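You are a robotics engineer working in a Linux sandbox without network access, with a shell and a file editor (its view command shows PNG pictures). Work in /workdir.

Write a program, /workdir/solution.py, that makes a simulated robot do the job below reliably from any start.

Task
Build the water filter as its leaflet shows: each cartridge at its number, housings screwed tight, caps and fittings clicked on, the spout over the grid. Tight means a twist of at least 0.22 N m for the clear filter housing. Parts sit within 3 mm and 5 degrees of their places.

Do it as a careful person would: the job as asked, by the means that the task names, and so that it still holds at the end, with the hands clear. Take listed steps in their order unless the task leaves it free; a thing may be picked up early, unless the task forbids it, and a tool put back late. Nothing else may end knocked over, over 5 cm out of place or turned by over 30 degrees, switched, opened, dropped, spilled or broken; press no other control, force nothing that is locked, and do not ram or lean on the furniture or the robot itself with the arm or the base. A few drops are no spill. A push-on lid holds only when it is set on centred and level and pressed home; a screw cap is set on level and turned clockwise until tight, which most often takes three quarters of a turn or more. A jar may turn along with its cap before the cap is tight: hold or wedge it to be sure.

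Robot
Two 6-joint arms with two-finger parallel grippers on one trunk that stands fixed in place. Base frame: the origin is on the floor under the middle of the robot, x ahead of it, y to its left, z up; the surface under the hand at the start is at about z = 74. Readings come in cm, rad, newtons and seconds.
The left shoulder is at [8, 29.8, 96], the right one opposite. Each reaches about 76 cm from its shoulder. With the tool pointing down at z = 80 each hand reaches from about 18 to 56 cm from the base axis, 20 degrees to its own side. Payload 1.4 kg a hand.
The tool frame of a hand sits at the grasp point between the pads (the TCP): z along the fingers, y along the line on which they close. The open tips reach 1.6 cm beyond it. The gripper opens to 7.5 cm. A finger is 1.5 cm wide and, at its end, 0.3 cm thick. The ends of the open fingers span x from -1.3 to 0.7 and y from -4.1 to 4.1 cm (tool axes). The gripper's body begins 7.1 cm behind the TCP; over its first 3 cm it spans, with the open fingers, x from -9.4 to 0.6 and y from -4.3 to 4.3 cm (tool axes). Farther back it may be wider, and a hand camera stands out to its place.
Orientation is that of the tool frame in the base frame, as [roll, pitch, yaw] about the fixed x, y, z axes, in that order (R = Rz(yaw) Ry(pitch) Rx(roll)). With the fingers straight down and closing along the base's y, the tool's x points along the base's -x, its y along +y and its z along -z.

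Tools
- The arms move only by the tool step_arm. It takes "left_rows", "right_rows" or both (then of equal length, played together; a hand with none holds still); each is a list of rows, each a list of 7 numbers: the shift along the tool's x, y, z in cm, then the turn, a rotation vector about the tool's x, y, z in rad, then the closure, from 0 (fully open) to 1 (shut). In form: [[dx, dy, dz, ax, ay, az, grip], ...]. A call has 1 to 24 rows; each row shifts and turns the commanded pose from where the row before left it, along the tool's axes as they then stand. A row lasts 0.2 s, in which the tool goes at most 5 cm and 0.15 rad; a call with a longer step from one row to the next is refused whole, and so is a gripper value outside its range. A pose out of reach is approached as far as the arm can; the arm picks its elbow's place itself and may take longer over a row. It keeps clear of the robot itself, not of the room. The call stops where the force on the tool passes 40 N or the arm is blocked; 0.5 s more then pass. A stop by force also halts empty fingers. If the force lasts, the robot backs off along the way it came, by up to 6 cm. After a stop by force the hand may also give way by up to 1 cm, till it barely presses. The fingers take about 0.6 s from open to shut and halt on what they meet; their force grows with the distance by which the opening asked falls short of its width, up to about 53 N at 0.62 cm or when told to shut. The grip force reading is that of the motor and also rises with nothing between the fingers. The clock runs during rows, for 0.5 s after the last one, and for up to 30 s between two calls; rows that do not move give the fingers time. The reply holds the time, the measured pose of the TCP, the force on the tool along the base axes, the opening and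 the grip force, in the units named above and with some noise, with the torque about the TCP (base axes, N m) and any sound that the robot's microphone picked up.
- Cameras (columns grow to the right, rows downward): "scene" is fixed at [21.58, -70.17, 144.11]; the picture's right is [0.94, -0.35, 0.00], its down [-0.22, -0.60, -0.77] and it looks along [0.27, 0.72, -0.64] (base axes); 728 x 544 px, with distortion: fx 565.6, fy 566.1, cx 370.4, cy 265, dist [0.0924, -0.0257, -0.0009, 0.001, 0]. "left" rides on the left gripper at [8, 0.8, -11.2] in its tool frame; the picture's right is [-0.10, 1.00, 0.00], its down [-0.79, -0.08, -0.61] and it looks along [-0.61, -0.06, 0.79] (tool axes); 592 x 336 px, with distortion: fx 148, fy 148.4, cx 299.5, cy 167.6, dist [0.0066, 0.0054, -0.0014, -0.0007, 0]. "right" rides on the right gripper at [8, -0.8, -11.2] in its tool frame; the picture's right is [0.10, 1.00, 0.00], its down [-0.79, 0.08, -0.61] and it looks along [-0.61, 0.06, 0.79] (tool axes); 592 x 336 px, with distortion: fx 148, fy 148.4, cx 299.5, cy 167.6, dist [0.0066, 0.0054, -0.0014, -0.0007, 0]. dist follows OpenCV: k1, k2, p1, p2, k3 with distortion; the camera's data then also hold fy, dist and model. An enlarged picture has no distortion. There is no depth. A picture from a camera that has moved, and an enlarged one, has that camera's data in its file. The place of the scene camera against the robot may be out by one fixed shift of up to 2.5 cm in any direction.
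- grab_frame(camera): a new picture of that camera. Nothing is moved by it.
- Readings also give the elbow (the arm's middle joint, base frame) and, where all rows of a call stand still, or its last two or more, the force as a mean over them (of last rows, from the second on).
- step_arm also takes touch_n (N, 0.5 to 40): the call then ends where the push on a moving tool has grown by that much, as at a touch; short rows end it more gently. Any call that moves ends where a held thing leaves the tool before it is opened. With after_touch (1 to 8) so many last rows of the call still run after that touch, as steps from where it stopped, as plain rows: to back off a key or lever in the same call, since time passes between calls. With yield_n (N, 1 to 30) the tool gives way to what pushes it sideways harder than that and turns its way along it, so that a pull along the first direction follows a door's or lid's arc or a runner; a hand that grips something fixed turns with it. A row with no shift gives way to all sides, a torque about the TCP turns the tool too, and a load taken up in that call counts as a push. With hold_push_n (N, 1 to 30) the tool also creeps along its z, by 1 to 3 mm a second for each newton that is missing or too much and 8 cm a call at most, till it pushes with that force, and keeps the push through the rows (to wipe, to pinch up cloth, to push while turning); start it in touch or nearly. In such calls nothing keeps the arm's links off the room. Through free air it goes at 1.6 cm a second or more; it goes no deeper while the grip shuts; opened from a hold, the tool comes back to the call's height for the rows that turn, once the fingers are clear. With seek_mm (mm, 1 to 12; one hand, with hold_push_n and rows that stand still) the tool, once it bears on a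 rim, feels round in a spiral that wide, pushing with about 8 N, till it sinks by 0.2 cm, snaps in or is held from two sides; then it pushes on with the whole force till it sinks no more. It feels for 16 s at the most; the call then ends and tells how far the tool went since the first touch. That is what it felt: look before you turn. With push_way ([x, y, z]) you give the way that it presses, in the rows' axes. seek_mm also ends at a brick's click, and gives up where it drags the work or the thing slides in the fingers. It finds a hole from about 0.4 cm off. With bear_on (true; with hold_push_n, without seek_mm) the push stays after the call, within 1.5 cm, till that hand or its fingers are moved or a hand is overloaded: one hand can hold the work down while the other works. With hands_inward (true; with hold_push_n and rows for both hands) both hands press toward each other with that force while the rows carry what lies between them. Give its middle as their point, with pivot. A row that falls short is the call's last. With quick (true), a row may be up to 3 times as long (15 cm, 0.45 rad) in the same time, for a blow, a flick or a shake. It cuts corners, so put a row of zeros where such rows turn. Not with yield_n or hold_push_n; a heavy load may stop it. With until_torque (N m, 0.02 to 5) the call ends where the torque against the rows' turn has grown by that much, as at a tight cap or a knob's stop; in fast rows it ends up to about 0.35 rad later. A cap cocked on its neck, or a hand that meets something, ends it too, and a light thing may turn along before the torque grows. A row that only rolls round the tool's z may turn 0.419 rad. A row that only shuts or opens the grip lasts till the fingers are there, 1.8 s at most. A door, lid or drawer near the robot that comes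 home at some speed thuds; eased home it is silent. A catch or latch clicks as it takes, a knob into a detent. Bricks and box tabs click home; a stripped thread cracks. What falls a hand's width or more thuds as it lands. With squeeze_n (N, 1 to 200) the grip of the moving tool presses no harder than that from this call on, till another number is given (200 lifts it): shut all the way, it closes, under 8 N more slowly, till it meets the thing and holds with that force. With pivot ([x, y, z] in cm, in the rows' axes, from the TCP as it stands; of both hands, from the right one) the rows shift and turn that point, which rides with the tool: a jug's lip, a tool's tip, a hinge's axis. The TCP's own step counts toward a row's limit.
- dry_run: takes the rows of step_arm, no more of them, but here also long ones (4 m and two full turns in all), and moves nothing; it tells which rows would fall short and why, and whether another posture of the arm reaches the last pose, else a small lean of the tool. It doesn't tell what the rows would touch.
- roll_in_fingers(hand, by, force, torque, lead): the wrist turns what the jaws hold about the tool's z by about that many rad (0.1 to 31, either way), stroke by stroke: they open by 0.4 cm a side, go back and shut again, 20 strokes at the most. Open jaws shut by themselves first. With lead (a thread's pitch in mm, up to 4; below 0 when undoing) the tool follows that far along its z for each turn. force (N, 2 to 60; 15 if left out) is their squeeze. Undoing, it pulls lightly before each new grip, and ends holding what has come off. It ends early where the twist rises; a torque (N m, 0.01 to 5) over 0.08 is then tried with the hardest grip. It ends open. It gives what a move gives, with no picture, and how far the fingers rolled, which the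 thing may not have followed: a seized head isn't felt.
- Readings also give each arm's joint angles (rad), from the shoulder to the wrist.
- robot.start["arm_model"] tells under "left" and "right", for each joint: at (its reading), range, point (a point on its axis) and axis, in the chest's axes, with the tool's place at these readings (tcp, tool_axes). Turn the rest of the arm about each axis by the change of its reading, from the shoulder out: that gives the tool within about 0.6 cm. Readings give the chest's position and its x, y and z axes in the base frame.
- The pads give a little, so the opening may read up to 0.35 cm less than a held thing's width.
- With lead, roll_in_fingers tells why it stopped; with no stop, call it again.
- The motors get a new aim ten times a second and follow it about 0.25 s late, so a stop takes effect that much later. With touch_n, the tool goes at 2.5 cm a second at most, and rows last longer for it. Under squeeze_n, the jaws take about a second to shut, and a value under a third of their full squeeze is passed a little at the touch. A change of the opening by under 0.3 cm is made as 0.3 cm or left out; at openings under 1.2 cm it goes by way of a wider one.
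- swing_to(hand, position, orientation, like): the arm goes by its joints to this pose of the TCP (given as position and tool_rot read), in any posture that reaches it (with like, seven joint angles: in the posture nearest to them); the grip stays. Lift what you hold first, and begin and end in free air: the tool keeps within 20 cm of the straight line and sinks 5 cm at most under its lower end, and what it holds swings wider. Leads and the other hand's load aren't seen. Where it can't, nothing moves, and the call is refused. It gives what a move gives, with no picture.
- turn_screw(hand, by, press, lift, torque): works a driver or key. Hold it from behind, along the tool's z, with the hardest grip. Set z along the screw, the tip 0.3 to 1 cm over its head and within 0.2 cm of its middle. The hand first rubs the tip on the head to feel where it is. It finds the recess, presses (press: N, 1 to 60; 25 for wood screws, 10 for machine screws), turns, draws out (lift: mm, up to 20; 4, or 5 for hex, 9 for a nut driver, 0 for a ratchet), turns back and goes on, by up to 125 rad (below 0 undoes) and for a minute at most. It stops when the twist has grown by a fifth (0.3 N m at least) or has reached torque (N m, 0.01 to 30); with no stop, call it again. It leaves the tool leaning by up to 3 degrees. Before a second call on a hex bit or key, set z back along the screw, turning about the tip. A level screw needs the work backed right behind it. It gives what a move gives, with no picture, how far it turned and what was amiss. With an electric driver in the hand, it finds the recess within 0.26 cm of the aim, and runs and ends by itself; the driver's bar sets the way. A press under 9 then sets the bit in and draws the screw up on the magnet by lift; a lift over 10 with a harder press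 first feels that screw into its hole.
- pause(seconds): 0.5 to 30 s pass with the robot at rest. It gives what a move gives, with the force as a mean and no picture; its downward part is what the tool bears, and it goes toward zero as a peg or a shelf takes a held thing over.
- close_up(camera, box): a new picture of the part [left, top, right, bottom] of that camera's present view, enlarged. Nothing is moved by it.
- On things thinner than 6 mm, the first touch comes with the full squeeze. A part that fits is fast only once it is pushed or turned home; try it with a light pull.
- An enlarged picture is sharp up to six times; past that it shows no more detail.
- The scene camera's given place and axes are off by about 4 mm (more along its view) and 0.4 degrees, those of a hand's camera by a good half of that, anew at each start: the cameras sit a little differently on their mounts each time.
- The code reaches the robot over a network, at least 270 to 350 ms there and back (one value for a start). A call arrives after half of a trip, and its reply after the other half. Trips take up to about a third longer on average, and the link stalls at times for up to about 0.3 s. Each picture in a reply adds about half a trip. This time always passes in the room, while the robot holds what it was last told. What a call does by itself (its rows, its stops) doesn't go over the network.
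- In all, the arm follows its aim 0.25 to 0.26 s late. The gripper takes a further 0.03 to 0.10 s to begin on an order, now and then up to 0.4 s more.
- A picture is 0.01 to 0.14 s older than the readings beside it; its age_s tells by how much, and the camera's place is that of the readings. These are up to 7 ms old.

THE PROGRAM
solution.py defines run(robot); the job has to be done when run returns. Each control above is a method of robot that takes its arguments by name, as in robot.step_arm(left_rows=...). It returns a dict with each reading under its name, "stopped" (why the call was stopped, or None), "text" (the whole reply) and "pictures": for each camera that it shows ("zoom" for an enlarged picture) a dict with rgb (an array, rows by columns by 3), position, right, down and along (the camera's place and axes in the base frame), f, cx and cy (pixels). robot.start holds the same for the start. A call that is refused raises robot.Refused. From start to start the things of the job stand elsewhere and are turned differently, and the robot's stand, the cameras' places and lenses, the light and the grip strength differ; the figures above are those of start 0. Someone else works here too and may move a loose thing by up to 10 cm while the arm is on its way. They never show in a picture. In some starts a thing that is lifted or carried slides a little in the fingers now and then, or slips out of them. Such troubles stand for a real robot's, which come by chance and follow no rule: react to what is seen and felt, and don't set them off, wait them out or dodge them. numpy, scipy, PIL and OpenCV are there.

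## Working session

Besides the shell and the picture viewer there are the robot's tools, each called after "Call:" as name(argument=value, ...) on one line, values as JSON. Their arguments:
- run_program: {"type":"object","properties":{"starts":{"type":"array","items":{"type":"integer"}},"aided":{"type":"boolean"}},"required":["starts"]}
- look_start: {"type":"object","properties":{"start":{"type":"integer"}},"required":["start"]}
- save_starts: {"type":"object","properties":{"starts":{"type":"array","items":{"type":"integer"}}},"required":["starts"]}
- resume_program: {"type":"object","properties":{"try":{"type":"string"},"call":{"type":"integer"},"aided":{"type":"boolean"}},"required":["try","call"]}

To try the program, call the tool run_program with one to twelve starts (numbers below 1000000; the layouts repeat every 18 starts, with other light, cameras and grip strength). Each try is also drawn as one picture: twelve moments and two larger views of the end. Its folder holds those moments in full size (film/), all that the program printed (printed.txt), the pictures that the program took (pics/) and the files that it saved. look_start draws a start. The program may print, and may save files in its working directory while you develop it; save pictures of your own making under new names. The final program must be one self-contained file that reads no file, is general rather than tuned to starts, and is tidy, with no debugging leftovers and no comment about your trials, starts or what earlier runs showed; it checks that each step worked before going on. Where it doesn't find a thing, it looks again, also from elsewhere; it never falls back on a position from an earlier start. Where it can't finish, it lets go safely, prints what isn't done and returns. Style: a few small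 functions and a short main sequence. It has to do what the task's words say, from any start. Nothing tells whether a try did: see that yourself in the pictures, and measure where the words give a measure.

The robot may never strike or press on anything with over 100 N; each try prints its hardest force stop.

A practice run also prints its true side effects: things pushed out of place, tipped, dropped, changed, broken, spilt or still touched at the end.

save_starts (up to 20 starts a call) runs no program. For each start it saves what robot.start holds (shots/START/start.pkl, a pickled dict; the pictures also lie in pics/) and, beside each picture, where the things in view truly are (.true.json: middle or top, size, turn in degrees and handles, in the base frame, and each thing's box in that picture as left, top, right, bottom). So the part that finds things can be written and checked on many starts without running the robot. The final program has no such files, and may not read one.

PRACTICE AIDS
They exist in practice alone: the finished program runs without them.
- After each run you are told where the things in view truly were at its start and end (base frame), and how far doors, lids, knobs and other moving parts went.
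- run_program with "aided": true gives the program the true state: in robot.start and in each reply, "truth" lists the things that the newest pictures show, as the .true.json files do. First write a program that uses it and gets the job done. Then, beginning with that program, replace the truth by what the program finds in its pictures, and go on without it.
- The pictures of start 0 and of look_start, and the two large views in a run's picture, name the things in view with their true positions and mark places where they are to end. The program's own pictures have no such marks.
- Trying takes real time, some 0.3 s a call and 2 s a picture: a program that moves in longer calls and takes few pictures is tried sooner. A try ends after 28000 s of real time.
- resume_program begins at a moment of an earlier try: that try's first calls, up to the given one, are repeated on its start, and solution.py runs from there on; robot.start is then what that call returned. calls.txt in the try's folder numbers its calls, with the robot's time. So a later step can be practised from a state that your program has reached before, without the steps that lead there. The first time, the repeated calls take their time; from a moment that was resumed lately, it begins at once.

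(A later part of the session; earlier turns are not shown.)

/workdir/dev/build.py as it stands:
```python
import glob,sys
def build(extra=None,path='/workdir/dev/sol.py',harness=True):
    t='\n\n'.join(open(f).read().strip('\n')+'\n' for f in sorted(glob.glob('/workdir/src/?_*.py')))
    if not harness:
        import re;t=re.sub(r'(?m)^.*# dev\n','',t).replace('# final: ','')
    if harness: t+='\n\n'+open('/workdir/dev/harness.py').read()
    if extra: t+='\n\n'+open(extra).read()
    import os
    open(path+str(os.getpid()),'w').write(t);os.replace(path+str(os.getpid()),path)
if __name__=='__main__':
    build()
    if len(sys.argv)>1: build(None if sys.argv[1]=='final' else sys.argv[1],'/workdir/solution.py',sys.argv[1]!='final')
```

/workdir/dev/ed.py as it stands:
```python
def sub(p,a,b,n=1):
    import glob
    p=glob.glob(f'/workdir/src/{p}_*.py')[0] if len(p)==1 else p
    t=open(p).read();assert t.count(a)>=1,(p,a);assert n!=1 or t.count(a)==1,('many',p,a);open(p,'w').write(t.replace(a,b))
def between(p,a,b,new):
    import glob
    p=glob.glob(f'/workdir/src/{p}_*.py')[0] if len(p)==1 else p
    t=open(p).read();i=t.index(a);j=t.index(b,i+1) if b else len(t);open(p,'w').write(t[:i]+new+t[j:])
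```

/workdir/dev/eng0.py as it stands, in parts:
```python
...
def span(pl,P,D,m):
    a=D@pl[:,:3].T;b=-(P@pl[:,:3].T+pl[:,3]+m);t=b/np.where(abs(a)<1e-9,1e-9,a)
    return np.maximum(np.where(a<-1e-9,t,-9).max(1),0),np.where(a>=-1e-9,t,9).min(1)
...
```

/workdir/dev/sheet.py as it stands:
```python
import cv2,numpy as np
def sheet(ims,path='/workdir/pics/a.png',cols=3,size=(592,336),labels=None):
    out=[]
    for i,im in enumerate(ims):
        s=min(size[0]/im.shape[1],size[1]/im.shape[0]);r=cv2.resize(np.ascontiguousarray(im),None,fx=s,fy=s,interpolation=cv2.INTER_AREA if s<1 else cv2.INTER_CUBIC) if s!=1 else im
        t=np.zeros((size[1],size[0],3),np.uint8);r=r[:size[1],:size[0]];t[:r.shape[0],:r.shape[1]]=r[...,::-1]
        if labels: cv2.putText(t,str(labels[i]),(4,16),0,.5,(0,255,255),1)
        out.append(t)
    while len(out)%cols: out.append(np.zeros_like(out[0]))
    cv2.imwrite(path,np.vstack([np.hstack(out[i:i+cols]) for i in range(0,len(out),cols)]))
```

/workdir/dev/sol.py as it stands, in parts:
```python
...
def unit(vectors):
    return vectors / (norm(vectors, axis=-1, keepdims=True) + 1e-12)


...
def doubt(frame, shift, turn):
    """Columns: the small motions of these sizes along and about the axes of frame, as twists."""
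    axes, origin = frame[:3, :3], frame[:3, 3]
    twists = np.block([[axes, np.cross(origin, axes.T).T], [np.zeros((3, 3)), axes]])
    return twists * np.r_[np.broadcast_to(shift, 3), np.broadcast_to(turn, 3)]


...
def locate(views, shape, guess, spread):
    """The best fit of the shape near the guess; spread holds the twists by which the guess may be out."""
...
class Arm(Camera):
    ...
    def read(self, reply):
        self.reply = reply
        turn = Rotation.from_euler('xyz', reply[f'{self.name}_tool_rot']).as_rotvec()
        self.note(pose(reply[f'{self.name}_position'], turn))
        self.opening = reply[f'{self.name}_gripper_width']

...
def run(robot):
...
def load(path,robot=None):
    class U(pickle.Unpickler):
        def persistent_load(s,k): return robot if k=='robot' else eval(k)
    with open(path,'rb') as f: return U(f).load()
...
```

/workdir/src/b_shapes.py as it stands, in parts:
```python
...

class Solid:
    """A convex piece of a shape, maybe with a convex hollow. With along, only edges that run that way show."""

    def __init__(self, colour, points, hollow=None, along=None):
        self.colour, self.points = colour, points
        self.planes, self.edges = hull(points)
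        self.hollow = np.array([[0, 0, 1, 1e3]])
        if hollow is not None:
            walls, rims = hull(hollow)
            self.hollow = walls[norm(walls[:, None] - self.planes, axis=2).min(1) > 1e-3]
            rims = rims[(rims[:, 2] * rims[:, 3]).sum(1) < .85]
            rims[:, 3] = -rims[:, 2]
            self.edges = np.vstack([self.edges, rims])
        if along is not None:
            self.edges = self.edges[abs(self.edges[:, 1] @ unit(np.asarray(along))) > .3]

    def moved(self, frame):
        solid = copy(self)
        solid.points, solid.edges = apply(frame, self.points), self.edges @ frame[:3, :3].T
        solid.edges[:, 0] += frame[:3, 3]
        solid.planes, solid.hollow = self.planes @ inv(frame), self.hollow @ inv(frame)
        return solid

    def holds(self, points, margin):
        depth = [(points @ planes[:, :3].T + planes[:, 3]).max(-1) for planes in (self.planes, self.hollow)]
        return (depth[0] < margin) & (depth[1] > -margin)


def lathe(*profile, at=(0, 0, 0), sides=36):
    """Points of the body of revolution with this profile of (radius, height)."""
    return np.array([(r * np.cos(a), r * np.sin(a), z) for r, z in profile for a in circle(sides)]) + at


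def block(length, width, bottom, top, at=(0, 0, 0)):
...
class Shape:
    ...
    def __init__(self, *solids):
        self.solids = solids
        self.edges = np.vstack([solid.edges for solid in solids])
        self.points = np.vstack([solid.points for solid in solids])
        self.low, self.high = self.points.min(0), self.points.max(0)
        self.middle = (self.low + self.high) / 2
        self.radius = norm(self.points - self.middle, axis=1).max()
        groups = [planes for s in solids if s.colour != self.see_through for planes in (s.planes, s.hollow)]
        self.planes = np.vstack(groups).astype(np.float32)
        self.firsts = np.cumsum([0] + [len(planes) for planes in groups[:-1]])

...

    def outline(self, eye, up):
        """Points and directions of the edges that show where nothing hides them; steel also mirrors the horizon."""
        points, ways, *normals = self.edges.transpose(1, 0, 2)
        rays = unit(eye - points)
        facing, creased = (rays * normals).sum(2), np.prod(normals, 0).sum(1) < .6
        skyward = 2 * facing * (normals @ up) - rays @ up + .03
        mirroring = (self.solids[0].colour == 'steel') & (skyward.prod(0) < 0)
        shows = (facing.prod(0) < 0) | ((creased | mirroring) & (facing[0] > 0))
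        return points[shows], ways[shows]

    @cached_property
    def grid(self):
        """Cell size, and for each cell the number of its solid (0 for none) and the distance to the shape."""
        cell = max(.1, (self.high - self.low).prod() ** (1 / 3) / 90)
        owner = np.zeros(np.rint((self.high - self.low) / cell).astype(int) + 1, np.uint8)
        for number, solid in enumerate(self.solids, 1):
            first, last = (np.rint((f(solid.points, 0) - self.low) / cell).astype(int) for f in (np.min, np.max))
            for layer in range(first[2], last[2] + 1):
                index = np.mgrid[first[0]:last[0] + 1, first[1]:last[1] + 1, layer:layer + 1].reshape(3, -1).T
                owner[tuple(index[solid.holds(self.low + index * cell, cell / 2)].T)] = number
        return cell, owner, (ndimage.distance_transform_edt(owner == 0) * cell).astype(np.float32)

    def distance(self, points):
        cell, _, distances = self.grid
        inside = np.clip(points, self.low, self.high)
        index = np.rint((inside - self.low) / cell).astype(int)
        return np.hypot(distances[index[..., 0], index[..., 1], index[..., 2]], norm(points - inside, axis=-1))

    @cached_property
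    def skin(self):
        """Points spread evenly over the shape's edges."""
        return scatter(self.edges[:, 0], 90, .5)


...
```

```bash
cd /workdir/runs/034_start28; sed -n '/== 12 dish/,$p' trace.txt | grep -v "base by\|wall" | cut -c1-125
```

```text
== 12 dish 0 c 970 t 2394.1
  inspect #516 dish sup 0.68 n 265 ov 0.65 d [ 2.5  0.3 -0.5] mm tilt 1.4
  plan right 12.04 1.28 station lean 1.0 0.0 w 5.55
  part0/1 #518 dish sup 0.68 n 233 d [ 1.   4.5 -1.2] mm tilt 0.2
   at [0.97 0.81 0.3 ] 
   grasp 5.4 5.55
  part0/2 #519 dish sup 0.64 n 201 d [-0.3  0.8  1.8] mm tilt 1.5
  inspect #520 dish sup 0.69 n 246 ov 0.62 d [-3.5 -2.5 -2.1] mm tilt 1.1
  plan right 7.54 3.17  lean 28.0 28.0 w 0.22
  part0/1 #522 dish sup 0.66 n 228 d [1.5 3.  0.6] mm tilt 0.5
   at [ 0.61  0.67 -1.18] stopped in row 4 (right hand): the force on the tool changed by as muc
   grasp 0.19 0.22
  part0/1 #523 dish sup 0.74 n 199 d [-1.   1.9  2.7] mm tilt 1.5
  part0/2 #528 dish sup 0.59 n 265 d [0.1 0.2 0.6] mm tilt 0.1
   off 2 [-2.99 -0.78 19.42] [ 0.2  0.2 -0.6] c 1001
  part0/2 #533 dish sup 0.61 n 277 d [ 0.6 -1.7 -0.1] mm tilt 0.1
   off 0 [-1.3  -2.46  0.2 ] [-0.2 -0.1  0. ] c 1005
  part0/2 #538 dish sup 0.62 n 225 d [ 0.5  2.3 -1.1] mm tilt 0.2
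   down -0.3 [1.59 1.28 0.59] 0.4 [-1.4, -1.6, 5.0] c 1011
  part1/3 #543 dish sup 0.64 n 271 d [2.  1.4 0.3] mm tilt 0.6
  misfit [2.48 0.59 0.57 0.13]
== 13 grid 0 c 1016 t 2529.6
  inspect #545 grid sup 0.74 n 505 ov 0.41 d [1.8 2.6 0.5] mm tilt 2.0
  plan right 4.69 1.55  lean 28.0 28.0 w 4.7
  part0/1 #547 grid sup 0.71 n 460 d [ 0.9 -1.8 -1.2] mm tilt 0.5
   at [1.1  0.19 0.36] 
   grasp 4.62 4.7
  part0/1 #548 grid sup 0.71 n 433 d [0.2 1.1 0.8] mm tilt 0.3
  part0/2 #552 grid sup 0.48 n 513 d [-0.3 -0.6 -2.1] mm tilt 1.0
   off 2 [-3.56  0.94 18.44] [-0.9  1.   0.8] c 1033
  part0/2 #558 grid sup 0.48 n 466 d [1.4 1.9 1. ] mm tilt 1.3
   off 0 [ 0.96 -0.2   0.68] [-1.6 -0.7 -0.7] c 1037
  part0/2 #564 grid sup 0.53 n 460 d [-0.3  0.4  1. ] mm tilt 2.1
   down -0.3 [ 1.65 -0.04  3.49] 1.3 [-0.5, 0.0, 1.5] c 1044
  part0/3 #570 grid sup 0.54 n 660 d [ 1.5  0.4 -0.4] mm tilt 0.3
  misfit [1.54 0.52 0.35 0.45]
== 14 elbow 0 c 1049 t 2651.7
  inspect #572 elbow sup 0.65 n 100 ov 0.68 d [-0.  -0.7  2.7] mm tilt 2.5
  plan left 9.51 1.93 station lean 7.0 9.0 w 3.05
  part0/1 #574 elbow sup 0.74 n 56 d [ 1.3 -1.1 -1.7] mm tilt 0.9
   at [-1.03  0.74 -0.89] 
   grasp 3.02 3.05
  part0/1 #575 elbow sup 0.69 n 46 d [ 0.7  0.2 -0.4] mm tilt 0.7
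  inspect #576 elbow sup 0.61 n 53 ov 0.69 d [-1.1 -0.2  1.2] mm tilt 1.5
  plan left 5.33 3.24  lean 26.0 63.0 w 3.44
  part0/2 #578 elbow sup 0.63 n 50 d [-1.4  0.6 -0.6] mm tilt 0.7
   at [ 0.03 -0.1  -1.93] 
   grasp 3.29 3.44
  part0/1 #579 elbow sup 0.72 n 67 d [-2.4 -0.2  0.7] mm tilt 2.1
  part0/1 #583 elbow sup 0.85 n 66 d [0.2 0.2 1.5] mm tilt 0.5
   off 2 [ 0.76 -1.86 21.59] [-0.3  0.3 -0.1] c 1088
  part0/1 #588 elbow sup 0.77 n 72 d [ 0.   0.5 -0.2] mm tilt 0.6
   off 0 [-0.61 -2.85  0.02] [-0.7  0.5  0.2] c 1093
  part0/1 #593 elbow sup 0.69 n 56 d [ 0.1  0.1 -0.1] mm tilt 0.2
   down 0.6 [ 3.26 -4.26 12.2 ] 2.2 [-1.3, 2.5, 4.3] c 1100
  part0/1 #598 elbow sup 0.83 n 83 d [-0.   0.  -1.1] mm tilt 0.3
   off 2 [ 0.19  3.5  16.3 ] [ 0.5 -0.2 -0.5] c 1105
  part0/1 #603 elbow sup 0.73 n 69 d [ 0.5 -0.3 -0.3] mm tilt 0.3
   off 0 [ 2.16 -1.96 -1.5 ] [ 0.4 -0.1  0.5] c 1111
  part0/2 #608 elbow sup 0.62 n 50 d [ 0.3 -0.1 -0.4] mm tilt 0.5
   down 0.6 [ 3.26 -3.47 11.93] 1.8 [-1.9, 1.0, 4.0] c 1119
  part0/1 #613 elbow sup 0.79 n 82 d [-0.  -0.3 -1.1] mm tilt 0.3
   off 2 [ 0.3   2.15 17.05] [ 0.1  0.1 -0.5] c 1124
  part0/1 #618 elbow sup 0.71 n 83 d [ 0.6  0.3 -0.6] mm tilt 0.1
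   off 0 [ 2.14 -1.8  -1.82] [ 0.1  0.1 -0. ] c 1130
  part1/2 #623 elbow sup 0.80 n 61 d [ 5.1 -5.  -0. ] mm tilt 1.9
   down 0.6 [12.05 -6.57 10.83] 2.6 [-0.2, 0.9, 2.5] c 1136
  part0/1 #628 elbow sup 0.90 n 87 d [-0.7 -0.5 -0.6] mm tilt 1.6
   off 2 [ 0.01  3.9  18.16] [ 1.6 -0.2 -0.2] c 1141
  part0/2 #633 elbow sup 0.65 n 74 d [ 0.4  0.4 -0.7] mm tilt 0.2
   off 0 [-0.07 -0.16  0.63] [ 0.2  0.1 -0.4] c 1147
  part0/1 #638 elbow sup 0.65 n 59 d [ 0.6  0.3 -0.3] mm tilt 0.4
   down 0.6 [ 2.85  1.81 11.88] 1.2 [-2.6, 2.1, 4.0] c 1151
  part0/1 #643 elbow sup 0.82 n 86 d [ 0.3  0.  -0.2] mm tilt 0.3
   off 2 [-0.65 -0.44 18.55] [ 0.1 -0.   0.2] c 1157
  part1/2 #648 elbow sup 0.77 n 86 d [ 4.5 -3.1  0.8] mm tilt 1.2
   off 0 [-6.37 -0.84  2.5 ] [-1.3  1.   3.9] c 1162
  part0/1 #653 elbow sup 0.77 n 86 d [ 0.6 -0.6 -0.9] mm tilt 0.2
   off 0 [ 0.24  0.46 -1.84] [ 0.1 -0.1  0.8] c 1166
  part0/1 #658 elbow sup 0.74 n 65 d [ 0.7 -0.7 -0.5] mm tilt 0.3
   down 0.6 [-1.89  1.91  6.36] 0.3 [-1.2, 0.7, 1.6] c 1171
  part0/2 #663 elbow sup 0.63 n 74 d [ 1.  -1.1 -0.3] mm tilt 0.2
   down -0.3 [-1.15  1.91 -0.35] 0.7 [-5.5, 8.5, 4.8] c 1175
  part0/1 #668 elbow sup 0.75 n 85 d [ 0.8 -1.8  0.2] mm tilt 1.0
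  turn left -121.98 of -121.98 cost 3.26 lean 35.0 2.8
  part1/2 #670 elbow sup 0.73 n 42 d [ 0.7  0.9 -3.8] mm tilt 0.6
   at [ 1.14 -0.73 -0.58] 
   grasp 2.05 2.2
  part1/2 #674 elbow sup 0.78 n 44 d [-2.3 -0.6  1.7] mm tilt 0.3
   swivel -117.96 foot [0.41 0.4  2.11] lean 0.94 [0.6, -3.3, 4.0] [0.04, 0.09, -0.04] c 1190
  part0/1 #679 elbow sup 0.69 n 81 d [ 0.2 -0.4 -0.8] mm tilt 0.2
   swivel 0.33 foot [-0.23  0.38  3.41] lean 1.15 [-2.6, 1.7, 1.3] [0.01, -0.03, 0.03] c 1197
   push [-0.5, 1.1, 21.2] [38.61 -3.15 77.15] None
  part0/1 #684 elbow sup 0.78 n 118 d [0.  0.2 1. ] mm tilt 0.0
  misfit [0.17 1.01 0.03 1.15]
== 15 knob 0 c 1204 t 3116.0
  inspect #686 knob sup 0.58 n 30 ov 0.63 d [ 0.3  1.9 -0.8] mm tilt 2.9
  plan right 3.5 1.82  lean 6.0 7.0 w 3
  part0/2 #688 knob sup 0.56 n 29 d [0.4 0.3 1.2] mm tilt 0.0
   at [-0.81 -0.54 -1.49] 
   grasp 2.86 3
  part1/2 #689 knob sup 0.72 n 26 d [ 0.3 -1.  -0.5] mm tilt 0.9
  part1/2 #694 knob sup 0.51 n 39 d [ 0.8  2.2 -0.8] mm tilt 1.3
   off 2 [ 0.59  0.22 21.64] [-0.9 -0.9 -0. ] c 1225
  part0/2 #700 knob sup 0.63 n 48 d [-0.5  0.7 -0.3] mm tilt 0.4
   off 0 [ 0.92 -1.27 -0.53] [-0.4 -0.6 -0.3] c 1230
  part0/2 #705 knob sup 0.55 n 42 d [-0.1  0.4  0.1] mm tilt 0.4
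   down 0.6 [-0.77  1.09  6.1 ] 0.7 [-0.4, -1.2, 1.7] c 1237
  part0/1 #710 knob sup 0.67 n 51 d [0.  0.2 0.1] mm tilt 0.4
   down -0.3 [-0.55  0.62 -0.83] 0.4 [0.9, 0.7, 6.9] c 1241
   push [2.3, 2.7, 22.5] [38.46  1.96 76.94] None
  part0/1 #715 knob sup 0.70 n 52 d [-0.  -0.  -0.2] mm tilt 0.0
  misfit [0.04 0.17 0.   0.  ]
== 16 spout 0 c 1248 t 3278.6
  inspect #717 spout sup 0.76 n 316 ov 0.64 d [ 3.1  1.5 -2.3] mm tilt 1.4
  plan right 6.53 3.75  lean 15.0 77.0 w 0.96
  part0/1 #719 spout sup 0.73 n 254 d [-1.6  0.1  2.2] mm tilt 1.5
   at [1.51 0.69 0.15] 
   grasp 0.89 0.96
  part0/1 #720 spout sup 0.73 n 178 d [0.7 1.5 1. ] mm tilt 1.1
  part0/1 #724 spout sup 0.70 n 164 d [-0.7 -1.1  2.3] mm tilt 1.7
   off 2 [-0.69 -2.48 22.69] [-0.8  0.1  0.6] c 1265
  part0/2 #729 spout sup 0.57 n 166 d [ 0.4 -0.8 -0.4] mm tilt 1.8
   off 0 [ 1.77  4.71 -2.56] [ 2.  -0.  -1.2] c 1270
  part0/1 #734 spout sup 0.71 n 167 d [-0.5 -0.5 -0.2] mm tilt 0.8
   off 0 [ 1.02 -2.31  0.04] [-0.7 -0.7  0.9] c 1275
  part0/1 #739 spout sup 0.80 n 126 d [-0.1  0.3 -0. ] mm tilt 1.1
   down 0.6 [0.69 0.26 9.23] 1.8 [-3.8, -4.2, 3.5] c 1283
  part0/1 #744 spout sup 0.76 n 33 d [ 0.7  2.1 -1.1] mm tilt 3.3
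   down -0.3 [2.77 1.87 2.7 ] 3.7 [-5.8, -8.5, 5.7] c 1287
  part1/2 #749 spout sup 0.70 n 241 d [-5.6 -5.3 -3.3] mm tilt 4.2
  turn left 108.15 of 121.67 cost 3.81 lean 7.0 8.59
  part0/2 #751 spout sup 0.23 n 51 d [-1.5 -2.5  2.8] mm tilt 10.2
!! SETBACK it is not seen where it should be c 1299
  find base #752  sup 0.00 n 0 d [0. 0. 0.] mm tilt 0.0
  find base #753  sup 0.00 n 0 d [0. 0. 0.] mm tilt 0.0
  find base #754  sup 0.00 n 0 d [0. 0. 0.] mm tilt 0.0
  find base #755  sup 0.10 n 2 d [-0.1 -0.1 -0.2] mm tilt 0.0
  find base #756  sup 0.10 n 2 d [-0.4  0.5  0.4] mm tilt 0.0
== 16 spout 1 c 1308 t 3487.5
  inspect #757 spout sup 0.64 n 75 ov 0.61 d [ 33.3  99.5 -88.3] mm tilt 97.0
  inspect #759 spout sup 0.72 n 280 ov 0.60 d [ 0.6  1.2 -2. ] mm tilt 0.8
  plan left 4.83 2.85  lean 26.0 70.0 w 0.96
  part0/1 #761 spout sup 0.72 n 204 d [-2.7 -0.5 -1.5] mm tilt 1.9
   at [-0.25  1.12  1.2 ] 
   grasp 0.89 0.96
  part0/1 #762 spout sup 0.66 n 138 d [-0.2 -0.8 -0.1] mm tilt 0.9
  part0/1 #766 spout sup 0.66 n 174 d [ 1.1 -0.4 -0.5] mm tilt 1.6
   off 2 [-2.89 -0.91 19.53] [ 1.1 -0.2 -1.2] c 1331
  part0/1 #771 spout sup 0.72 n 169 d [ 1.9 -0.6  0.3] mm tilt 0.7
   off 0 [-0.86 -0.13  1.23] [-0.5  0.5  0.4] c 1335
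  part0/1 #776 spout sup 0.72 n 157 d [ 0.5 -0.2 -0.2] mm tilt 0.5
   down 0.6 [ 0.46 -0.94  7.55] 0.6 [-0.3, -0.1, 0.4] c 1341
  part0/1 #781 spout sup 0.73 n 141 d [ 1.3 -1.1  0.5] mm tilt 1.4
   down -0.3 [1.23 0.8  0.31] 2.1 [-4.4, -1.1, 6.1] c 1345
  part0/1 #786 spout sup 0.75 n 281 d [ 1.3  1.6 -1.3] mm tilt 3.3
  turn left 132.06 of 146.73 cost 5.04 lean 14.0 8.57
  part0/1 #788 spout sup 0.69 n 132 d [-0.1  1.7 -2.6] mm tilt 1.4
   at [ 0.69 -1.02 -1.62] 
   grasp 0.89 0.96
  part0/2 #792 spout sup 0.63 n 205 d [-0.9 -1.2 -0.3] mm tilt 0.2
   swivel 145.68 foot [ 1.21 -0.56  0.77] lean 0.87 [1.5, -0.3, 5.0] [-0.1, 0.18, -0.08] c 1359
  part0/1 #797 spout sup 0.69 n 309 d [ 0.2 -1.   1.1] mm tilt 0.4
  turn left 14.08 of 14.08 cost 1.99 lean 21.0 2.17
  part0/2 #799 spout sup 0.63 n 117 d [ 0.8  1.9 -3.5] mm tilt 0.5
   at [-1.03  0.65 -1.76] 
   grasp 3.24 3.34
  part0/1 #803 spout sup 0.65 n 272 d [ 0.1 -2.9 -0.5] mm tilt 0.3
   swivel 15.23 foot [1.37 0.54 1.55] lean 1.31 [-1.8, 0.8, 1.3] [-0.06, -0.02, -0.02] c 1376
  part0/2 #808 spout sup 0.60 n 254 d [ 0.3 -2.1  1.7] mm tilt 0.6
   swivel 0.49 foot [ 0.63 -0.26  1.64] lean 1.58 [-1.5, 2.4, 1.4] [0.08, -0.09, -0.09] c 1380
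   push [-1.2, 0.5, 22.2] [38.63 17.46 77.02] None
  part1/3 #813 spout sup 0.57 n 256 d [ 0.8 -1.3  0. ] mm tilt 1.2
  misfit [0.43 0.93 1.18 0.39]
```

```bash
cd /workdir/dev; cat > /tmp/pr.py <<'EOF'
exec(open('/workdir/dev/dv.py').read())
import cProfile,pstats,glob
d='/workdir/runs/034_start28'
L=[load(f) for f in sorted(glob.glob(d+'/fit*.pkl')) if 585<=int(f[-7:-4])<=600]
for tag,vs,shape,guess,frame in L: print(tag,len(vs),len(shape.solids),len(shape.planes),len(shape.edges),[len(v.blockers) for v in vs])
def go():
    for tag,vs,shape,guess,frame in L:
        t=time.process_time();f=locate(vs,shape,guess,doubt(np.eye(4),.35,(.006,.006,.02)));print(tag,round(time.process_time()-t,2),round(f.support,2))
cProfile.run('go()','/tmp/prof');pstats.Stats('/tmp/prof').sort_stats('cumtime').print_stats(18)
EOF
python /tmp/pr.py | cut -c1-150
```

```text
base by left 2 37 2357 23200 [16, 16]
base by right 1 37 2357 23200 [16]
part0/1 2 2 162 864 [16, 16]
base by left 2 37 2357 23200 [16, 16]
base by right 1 37 2357 23200 [16]
part0/1 2 2 162 864 [16, 16]
base by left 2 37 2357 23200 [16, 16]
base by right 1 37 2357 23200 [16]
part0/1 2 2 162 864 [16, 16]
base by left 2 37 2357 23200 [16, 16]
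base by left 3.3 0.72
base by right 2.37 0.66
part0/1 0.3 0.82
base by left 3.51 0.73
base by right 3.3 0.69
part0/1 0.28 0.72
base by left 4.2 0.69
base by right 2.85 0.71
part0/1 0.27 0.82
base by left 4.08 0.72
Tue Dec 29 11:52:25 2026    /tmp/prof

         758804 function calls (758474 primitive calls) in 25.290 seconds

   Ordered by: cumulative time
   List reduced from 186 to 18 due to restriction <18>

   ncalls  tottime  percall  cumtime  percall filename:lineno(function)
        1    0.000    0.000   25.290   25.290 {built-in method builtins.exec}
        1    0.000    0.000   25.290   25.290 <string>:1(<module>)
        1    0.002    0.002   25.290   25.290 /tmp/pr.py:6(go)
       10    0.008    0.001   25.284    2.528 /workdir/dev/sol.py:560(locate)
      289    0.179    0.001   23.242    0.080 /workdir/dev/sol.py:489(outline)
       40    0.053    0.001   22.750    0.569 /workdir/dev/sol.py:528(__init__)
     4913    0.094    0.000   21.842    0.004 /workdir/dev/sol.py:290(hides)
     4913   12.551    0.003   21.491    0.004 /workdir/dev/sol.py:231(hides)
     2762    7.650    0.003    7.650    0.003 {method 'reduceat' of 'numpy.ufunc' objects}
    28267    1.193    0.000    1.193    0.000 {method 'reduce' of 'numpy.ufunc' objects}
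      289    0.381    0.001    0.928    0.003 /workdir/dev/sol.py:246(outline)
    15296    0.885    0.000    0.885    0.000 {method 'astype' of 'numpy.ndarray' objects}
    12460    0.011    0.000    0.841    0.000 {method 'sum' of 'numpy.ndarray' objects}
     1852    0.394    0.000    0.687    0.000 /workdir/dev/sol.py:474(pixels)
      324    0.008    0.000    0.683    0.002 {built-in method builtins.sum}
       28    0.054    0.002    0.536    0.019 /workdir/dev/sol.py:500(grain)
      100    0.001    0.000    0.528    0.005 /workdir/dev/sol.py:575(score)
```

```bash
cd /workdir/dev; cat ed.py; cp -r ../src /tmp/src_ctx9; cat > /tmp/e1.py <<'EOF'
import sys;sys.path.insert(0,'/workdir/dev');from ed import *
sub('b','''        return (depth[0] < margin) & (depth[1] > -margin)
''','''        return (depth[0] < margin) & (depth[1] > -margin)

    def cuts(self, points, rays, margin):
        """Which of these rays meet the solid between their points and their ends."""
        enter, leave = span(self.planes, points, rays, margin)
        enter_hollow, leave_hollow = span(self.hollow, points, rays, -margin)
        return (enter < leave) & ((enter < enter_hollow) | (leave > leave_hollow))
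''')
sub('b','''class Solid:
''','''def span(planes, points, rays, margin):
    """From where to where, between 0 and 1, each ray runs within a convex body that is grown by a margin."""
    planes = planes.astype(np.float32)
    slope = planes[:, :3] @ rays.T
    cross = (margin - planes[:, 3:] - planes[:, :3] @ points.T) / np.where(slope == 0, 1e-9, slope)
    return np.where(slope < 0, cross, 0).max(0, initial=0), np.where(slope < 0, 1, cross).min(0, initial=1)


class Solid:
''')
between('b','        groups = [planes for s in solids','    def outline(self, eye, up):','''
    @cached_property
    def opaque(self):
        """The solids that can't be seen through, and the middles and radii of balls round them."""
        solids = [solid for solid in self.solids if solid.colour != self.see_through]
        middles = np.array([(solid.points.min(0) + solid.points.max(0)) / 2 for solid in solids])
        return solids, middles, np.array([norm(s.points - middle, axis=1).max() for s, middle in zip(solids, middles)])

    def hides(self, points, eye, margin):
        solids, middles, radii = self.opaque
        along = (middles - eye) @ unit(points - eye).T
        near = ((middles - eye) ** 2).sum(1)[:, None] - along ** 2 < (radii[:, None] + max(margin, 0)) ** 2
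        near &= along - radii[:, None] - margin < norm(points - eye, axis=1)
        hidden, points, rays = np.zeros(len(points), bool), np.float32(points), np.float32(eye - points)
        for solid, open_yet in zip(solids, near):
            open_yet &= ~hidden
            if open_yet.any():
                hidden[open_yet] = solid.cuts(points[open_yet], rays[open_yet], margin)
        return hidden

''')
EOF
python /tmp/e1.py; sed -n '/^class Shape/,/def outline/p' ../src/b_shapes.py; sed -i 's/len(shape.planes),//' /tmp/pr.py; python /tmp/pr.py | cut -c1-150 | sed -n '11,40p'
```

```text
def sub(p,a,b,n=1):
    import glob
    p=glob.glob(f'/workdir/src/{p}_*.py')[0] if len(p)==1 else p
    t=open(p).read();assert t.count(a)>=1,(p,a);assert n!=1 or t.count(a)==1,('many',p,a);open(p,'w').write(t.replace(a,b))
def between(p,a,b,new):
    import glob
    p=glob.glob(f'/workdir/src/{p}_*.py')[0] if len(p)==1 else p
    t=open(p).read();i=t.index(a);j=t.index(b,i+1) if b else len(t);open(p,'w').write(t[:i]+new+t[j:])
class Shape:
    """A rigid body made of solids: what it hides, its outline from a viewpoint and how far points are from it."""
    see_through = None

    def __init__(self, *solids):
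        self.solids = solids
        self.edges = np.vstack([solid.edges for solid in solids])
        self.points = np.vstack([solid.points for solid in solids])
        self.low, self.high = self.points.min(0), self.points.max(0)
        self.middle = (self.low + self.high) / 2
        self.radius = norm(self.points - self.middle, axis=1).max()

    @cached_property
    def opaque(self):
        """The solids that can't be seen through, and the middles and radii of balls round them."""
        solids = [solid for solid in self.solids if solid.colour != self.see_through]
        middles = np.array([(solid.points.min(0) + solid.points.max(0)) / 2 for solid in solids])
        return solids, middles, np.array([norm(s.points - middle, axis=1).max() for s, middle in zip(solids, middles)])

    def hides(self, points, eye, margin):
        solids, middles, radii = self.opaque
        along = (middles - eye) @ unit(points - eye).T
        near = ((middles - eye) ** 2).sum(1)[:, None] - along ** 2 < (radii[:, None] + max(margin, 0)) ** 2
        near &= along - radii[:, None] - margin < norm(points - eye, axis=1)
        hidden, points, rays = np.zeros(len(points), bool), np.float32(points), np.float32(eye - points)
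        for solid, open_yet in zip(solids, near):
            open_yet &= ~hidden
            if open_yet.any():
                hidden[open_yet] = solid.cuts(points[open_yet], rays[open_yet], margin)
        return hidden

    def outline(self, eye, up):
base by left 0.9 0.72
base by right 0.54 0.66
part0/1 0.27 0.82
base by left 0.85 0.73
base by right 0.55 0.69
part0/1 0.26 0.72
base by left 0.96 0.69
base by right 0.59 0.71
part0/1 0.26 0.82
base by left 0.9 0.72
Tue Dec 29 11:53:06 2026    /tmp/prof

         928520 function calls (928190 primitive calls) in 6.258 seconds

   Ordered by: cumulative time
   List reduced from 178 to 18 due to restriction <18>

   ncalls  tottime  percall  cumtime  percall filename:lineno(function)
        1    0.000    0.000    6.258    6.258 {built-in method builtins.exec}
        1    0.000    0.000    6.258    6.258 <string>:1(<module>)
        1    0.009    0.009    6.258    6.258 /tmp/pr.py:6(go)
       10    0.013    0.001    6.244    0.624 /workdir/dev/sol.py:575(locate)
       40    0.051    0.001    4.578    0.114 /workdir/dev/sol.py:543(__init__)
      289    0.173    0.001    4.008    0.014 /workdir/dev/sol.py:504(outline)
     4913    0.030    0.000    2.577    0.001 /workdir/dev/sol.py:305(hides)
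     4913    0.601    0.000    2.305    0.000 /workdir/dev/sol.py:249(hides)
    73059    1.383    0.000    1.383    0.000 {method 'reduce' of 'numpy.ufunc' objects}
     6308    0.048    0.000    1.318    0.000 /workdir/dev/sol.py:204(cuts)
    12616    1.086    0.000    1.271    0.000 /workdir/dev/sol.py:169(span)
      289    0.380    0.001    0.960    0.003 /workdir/dev/sol.py:261(outline)
```

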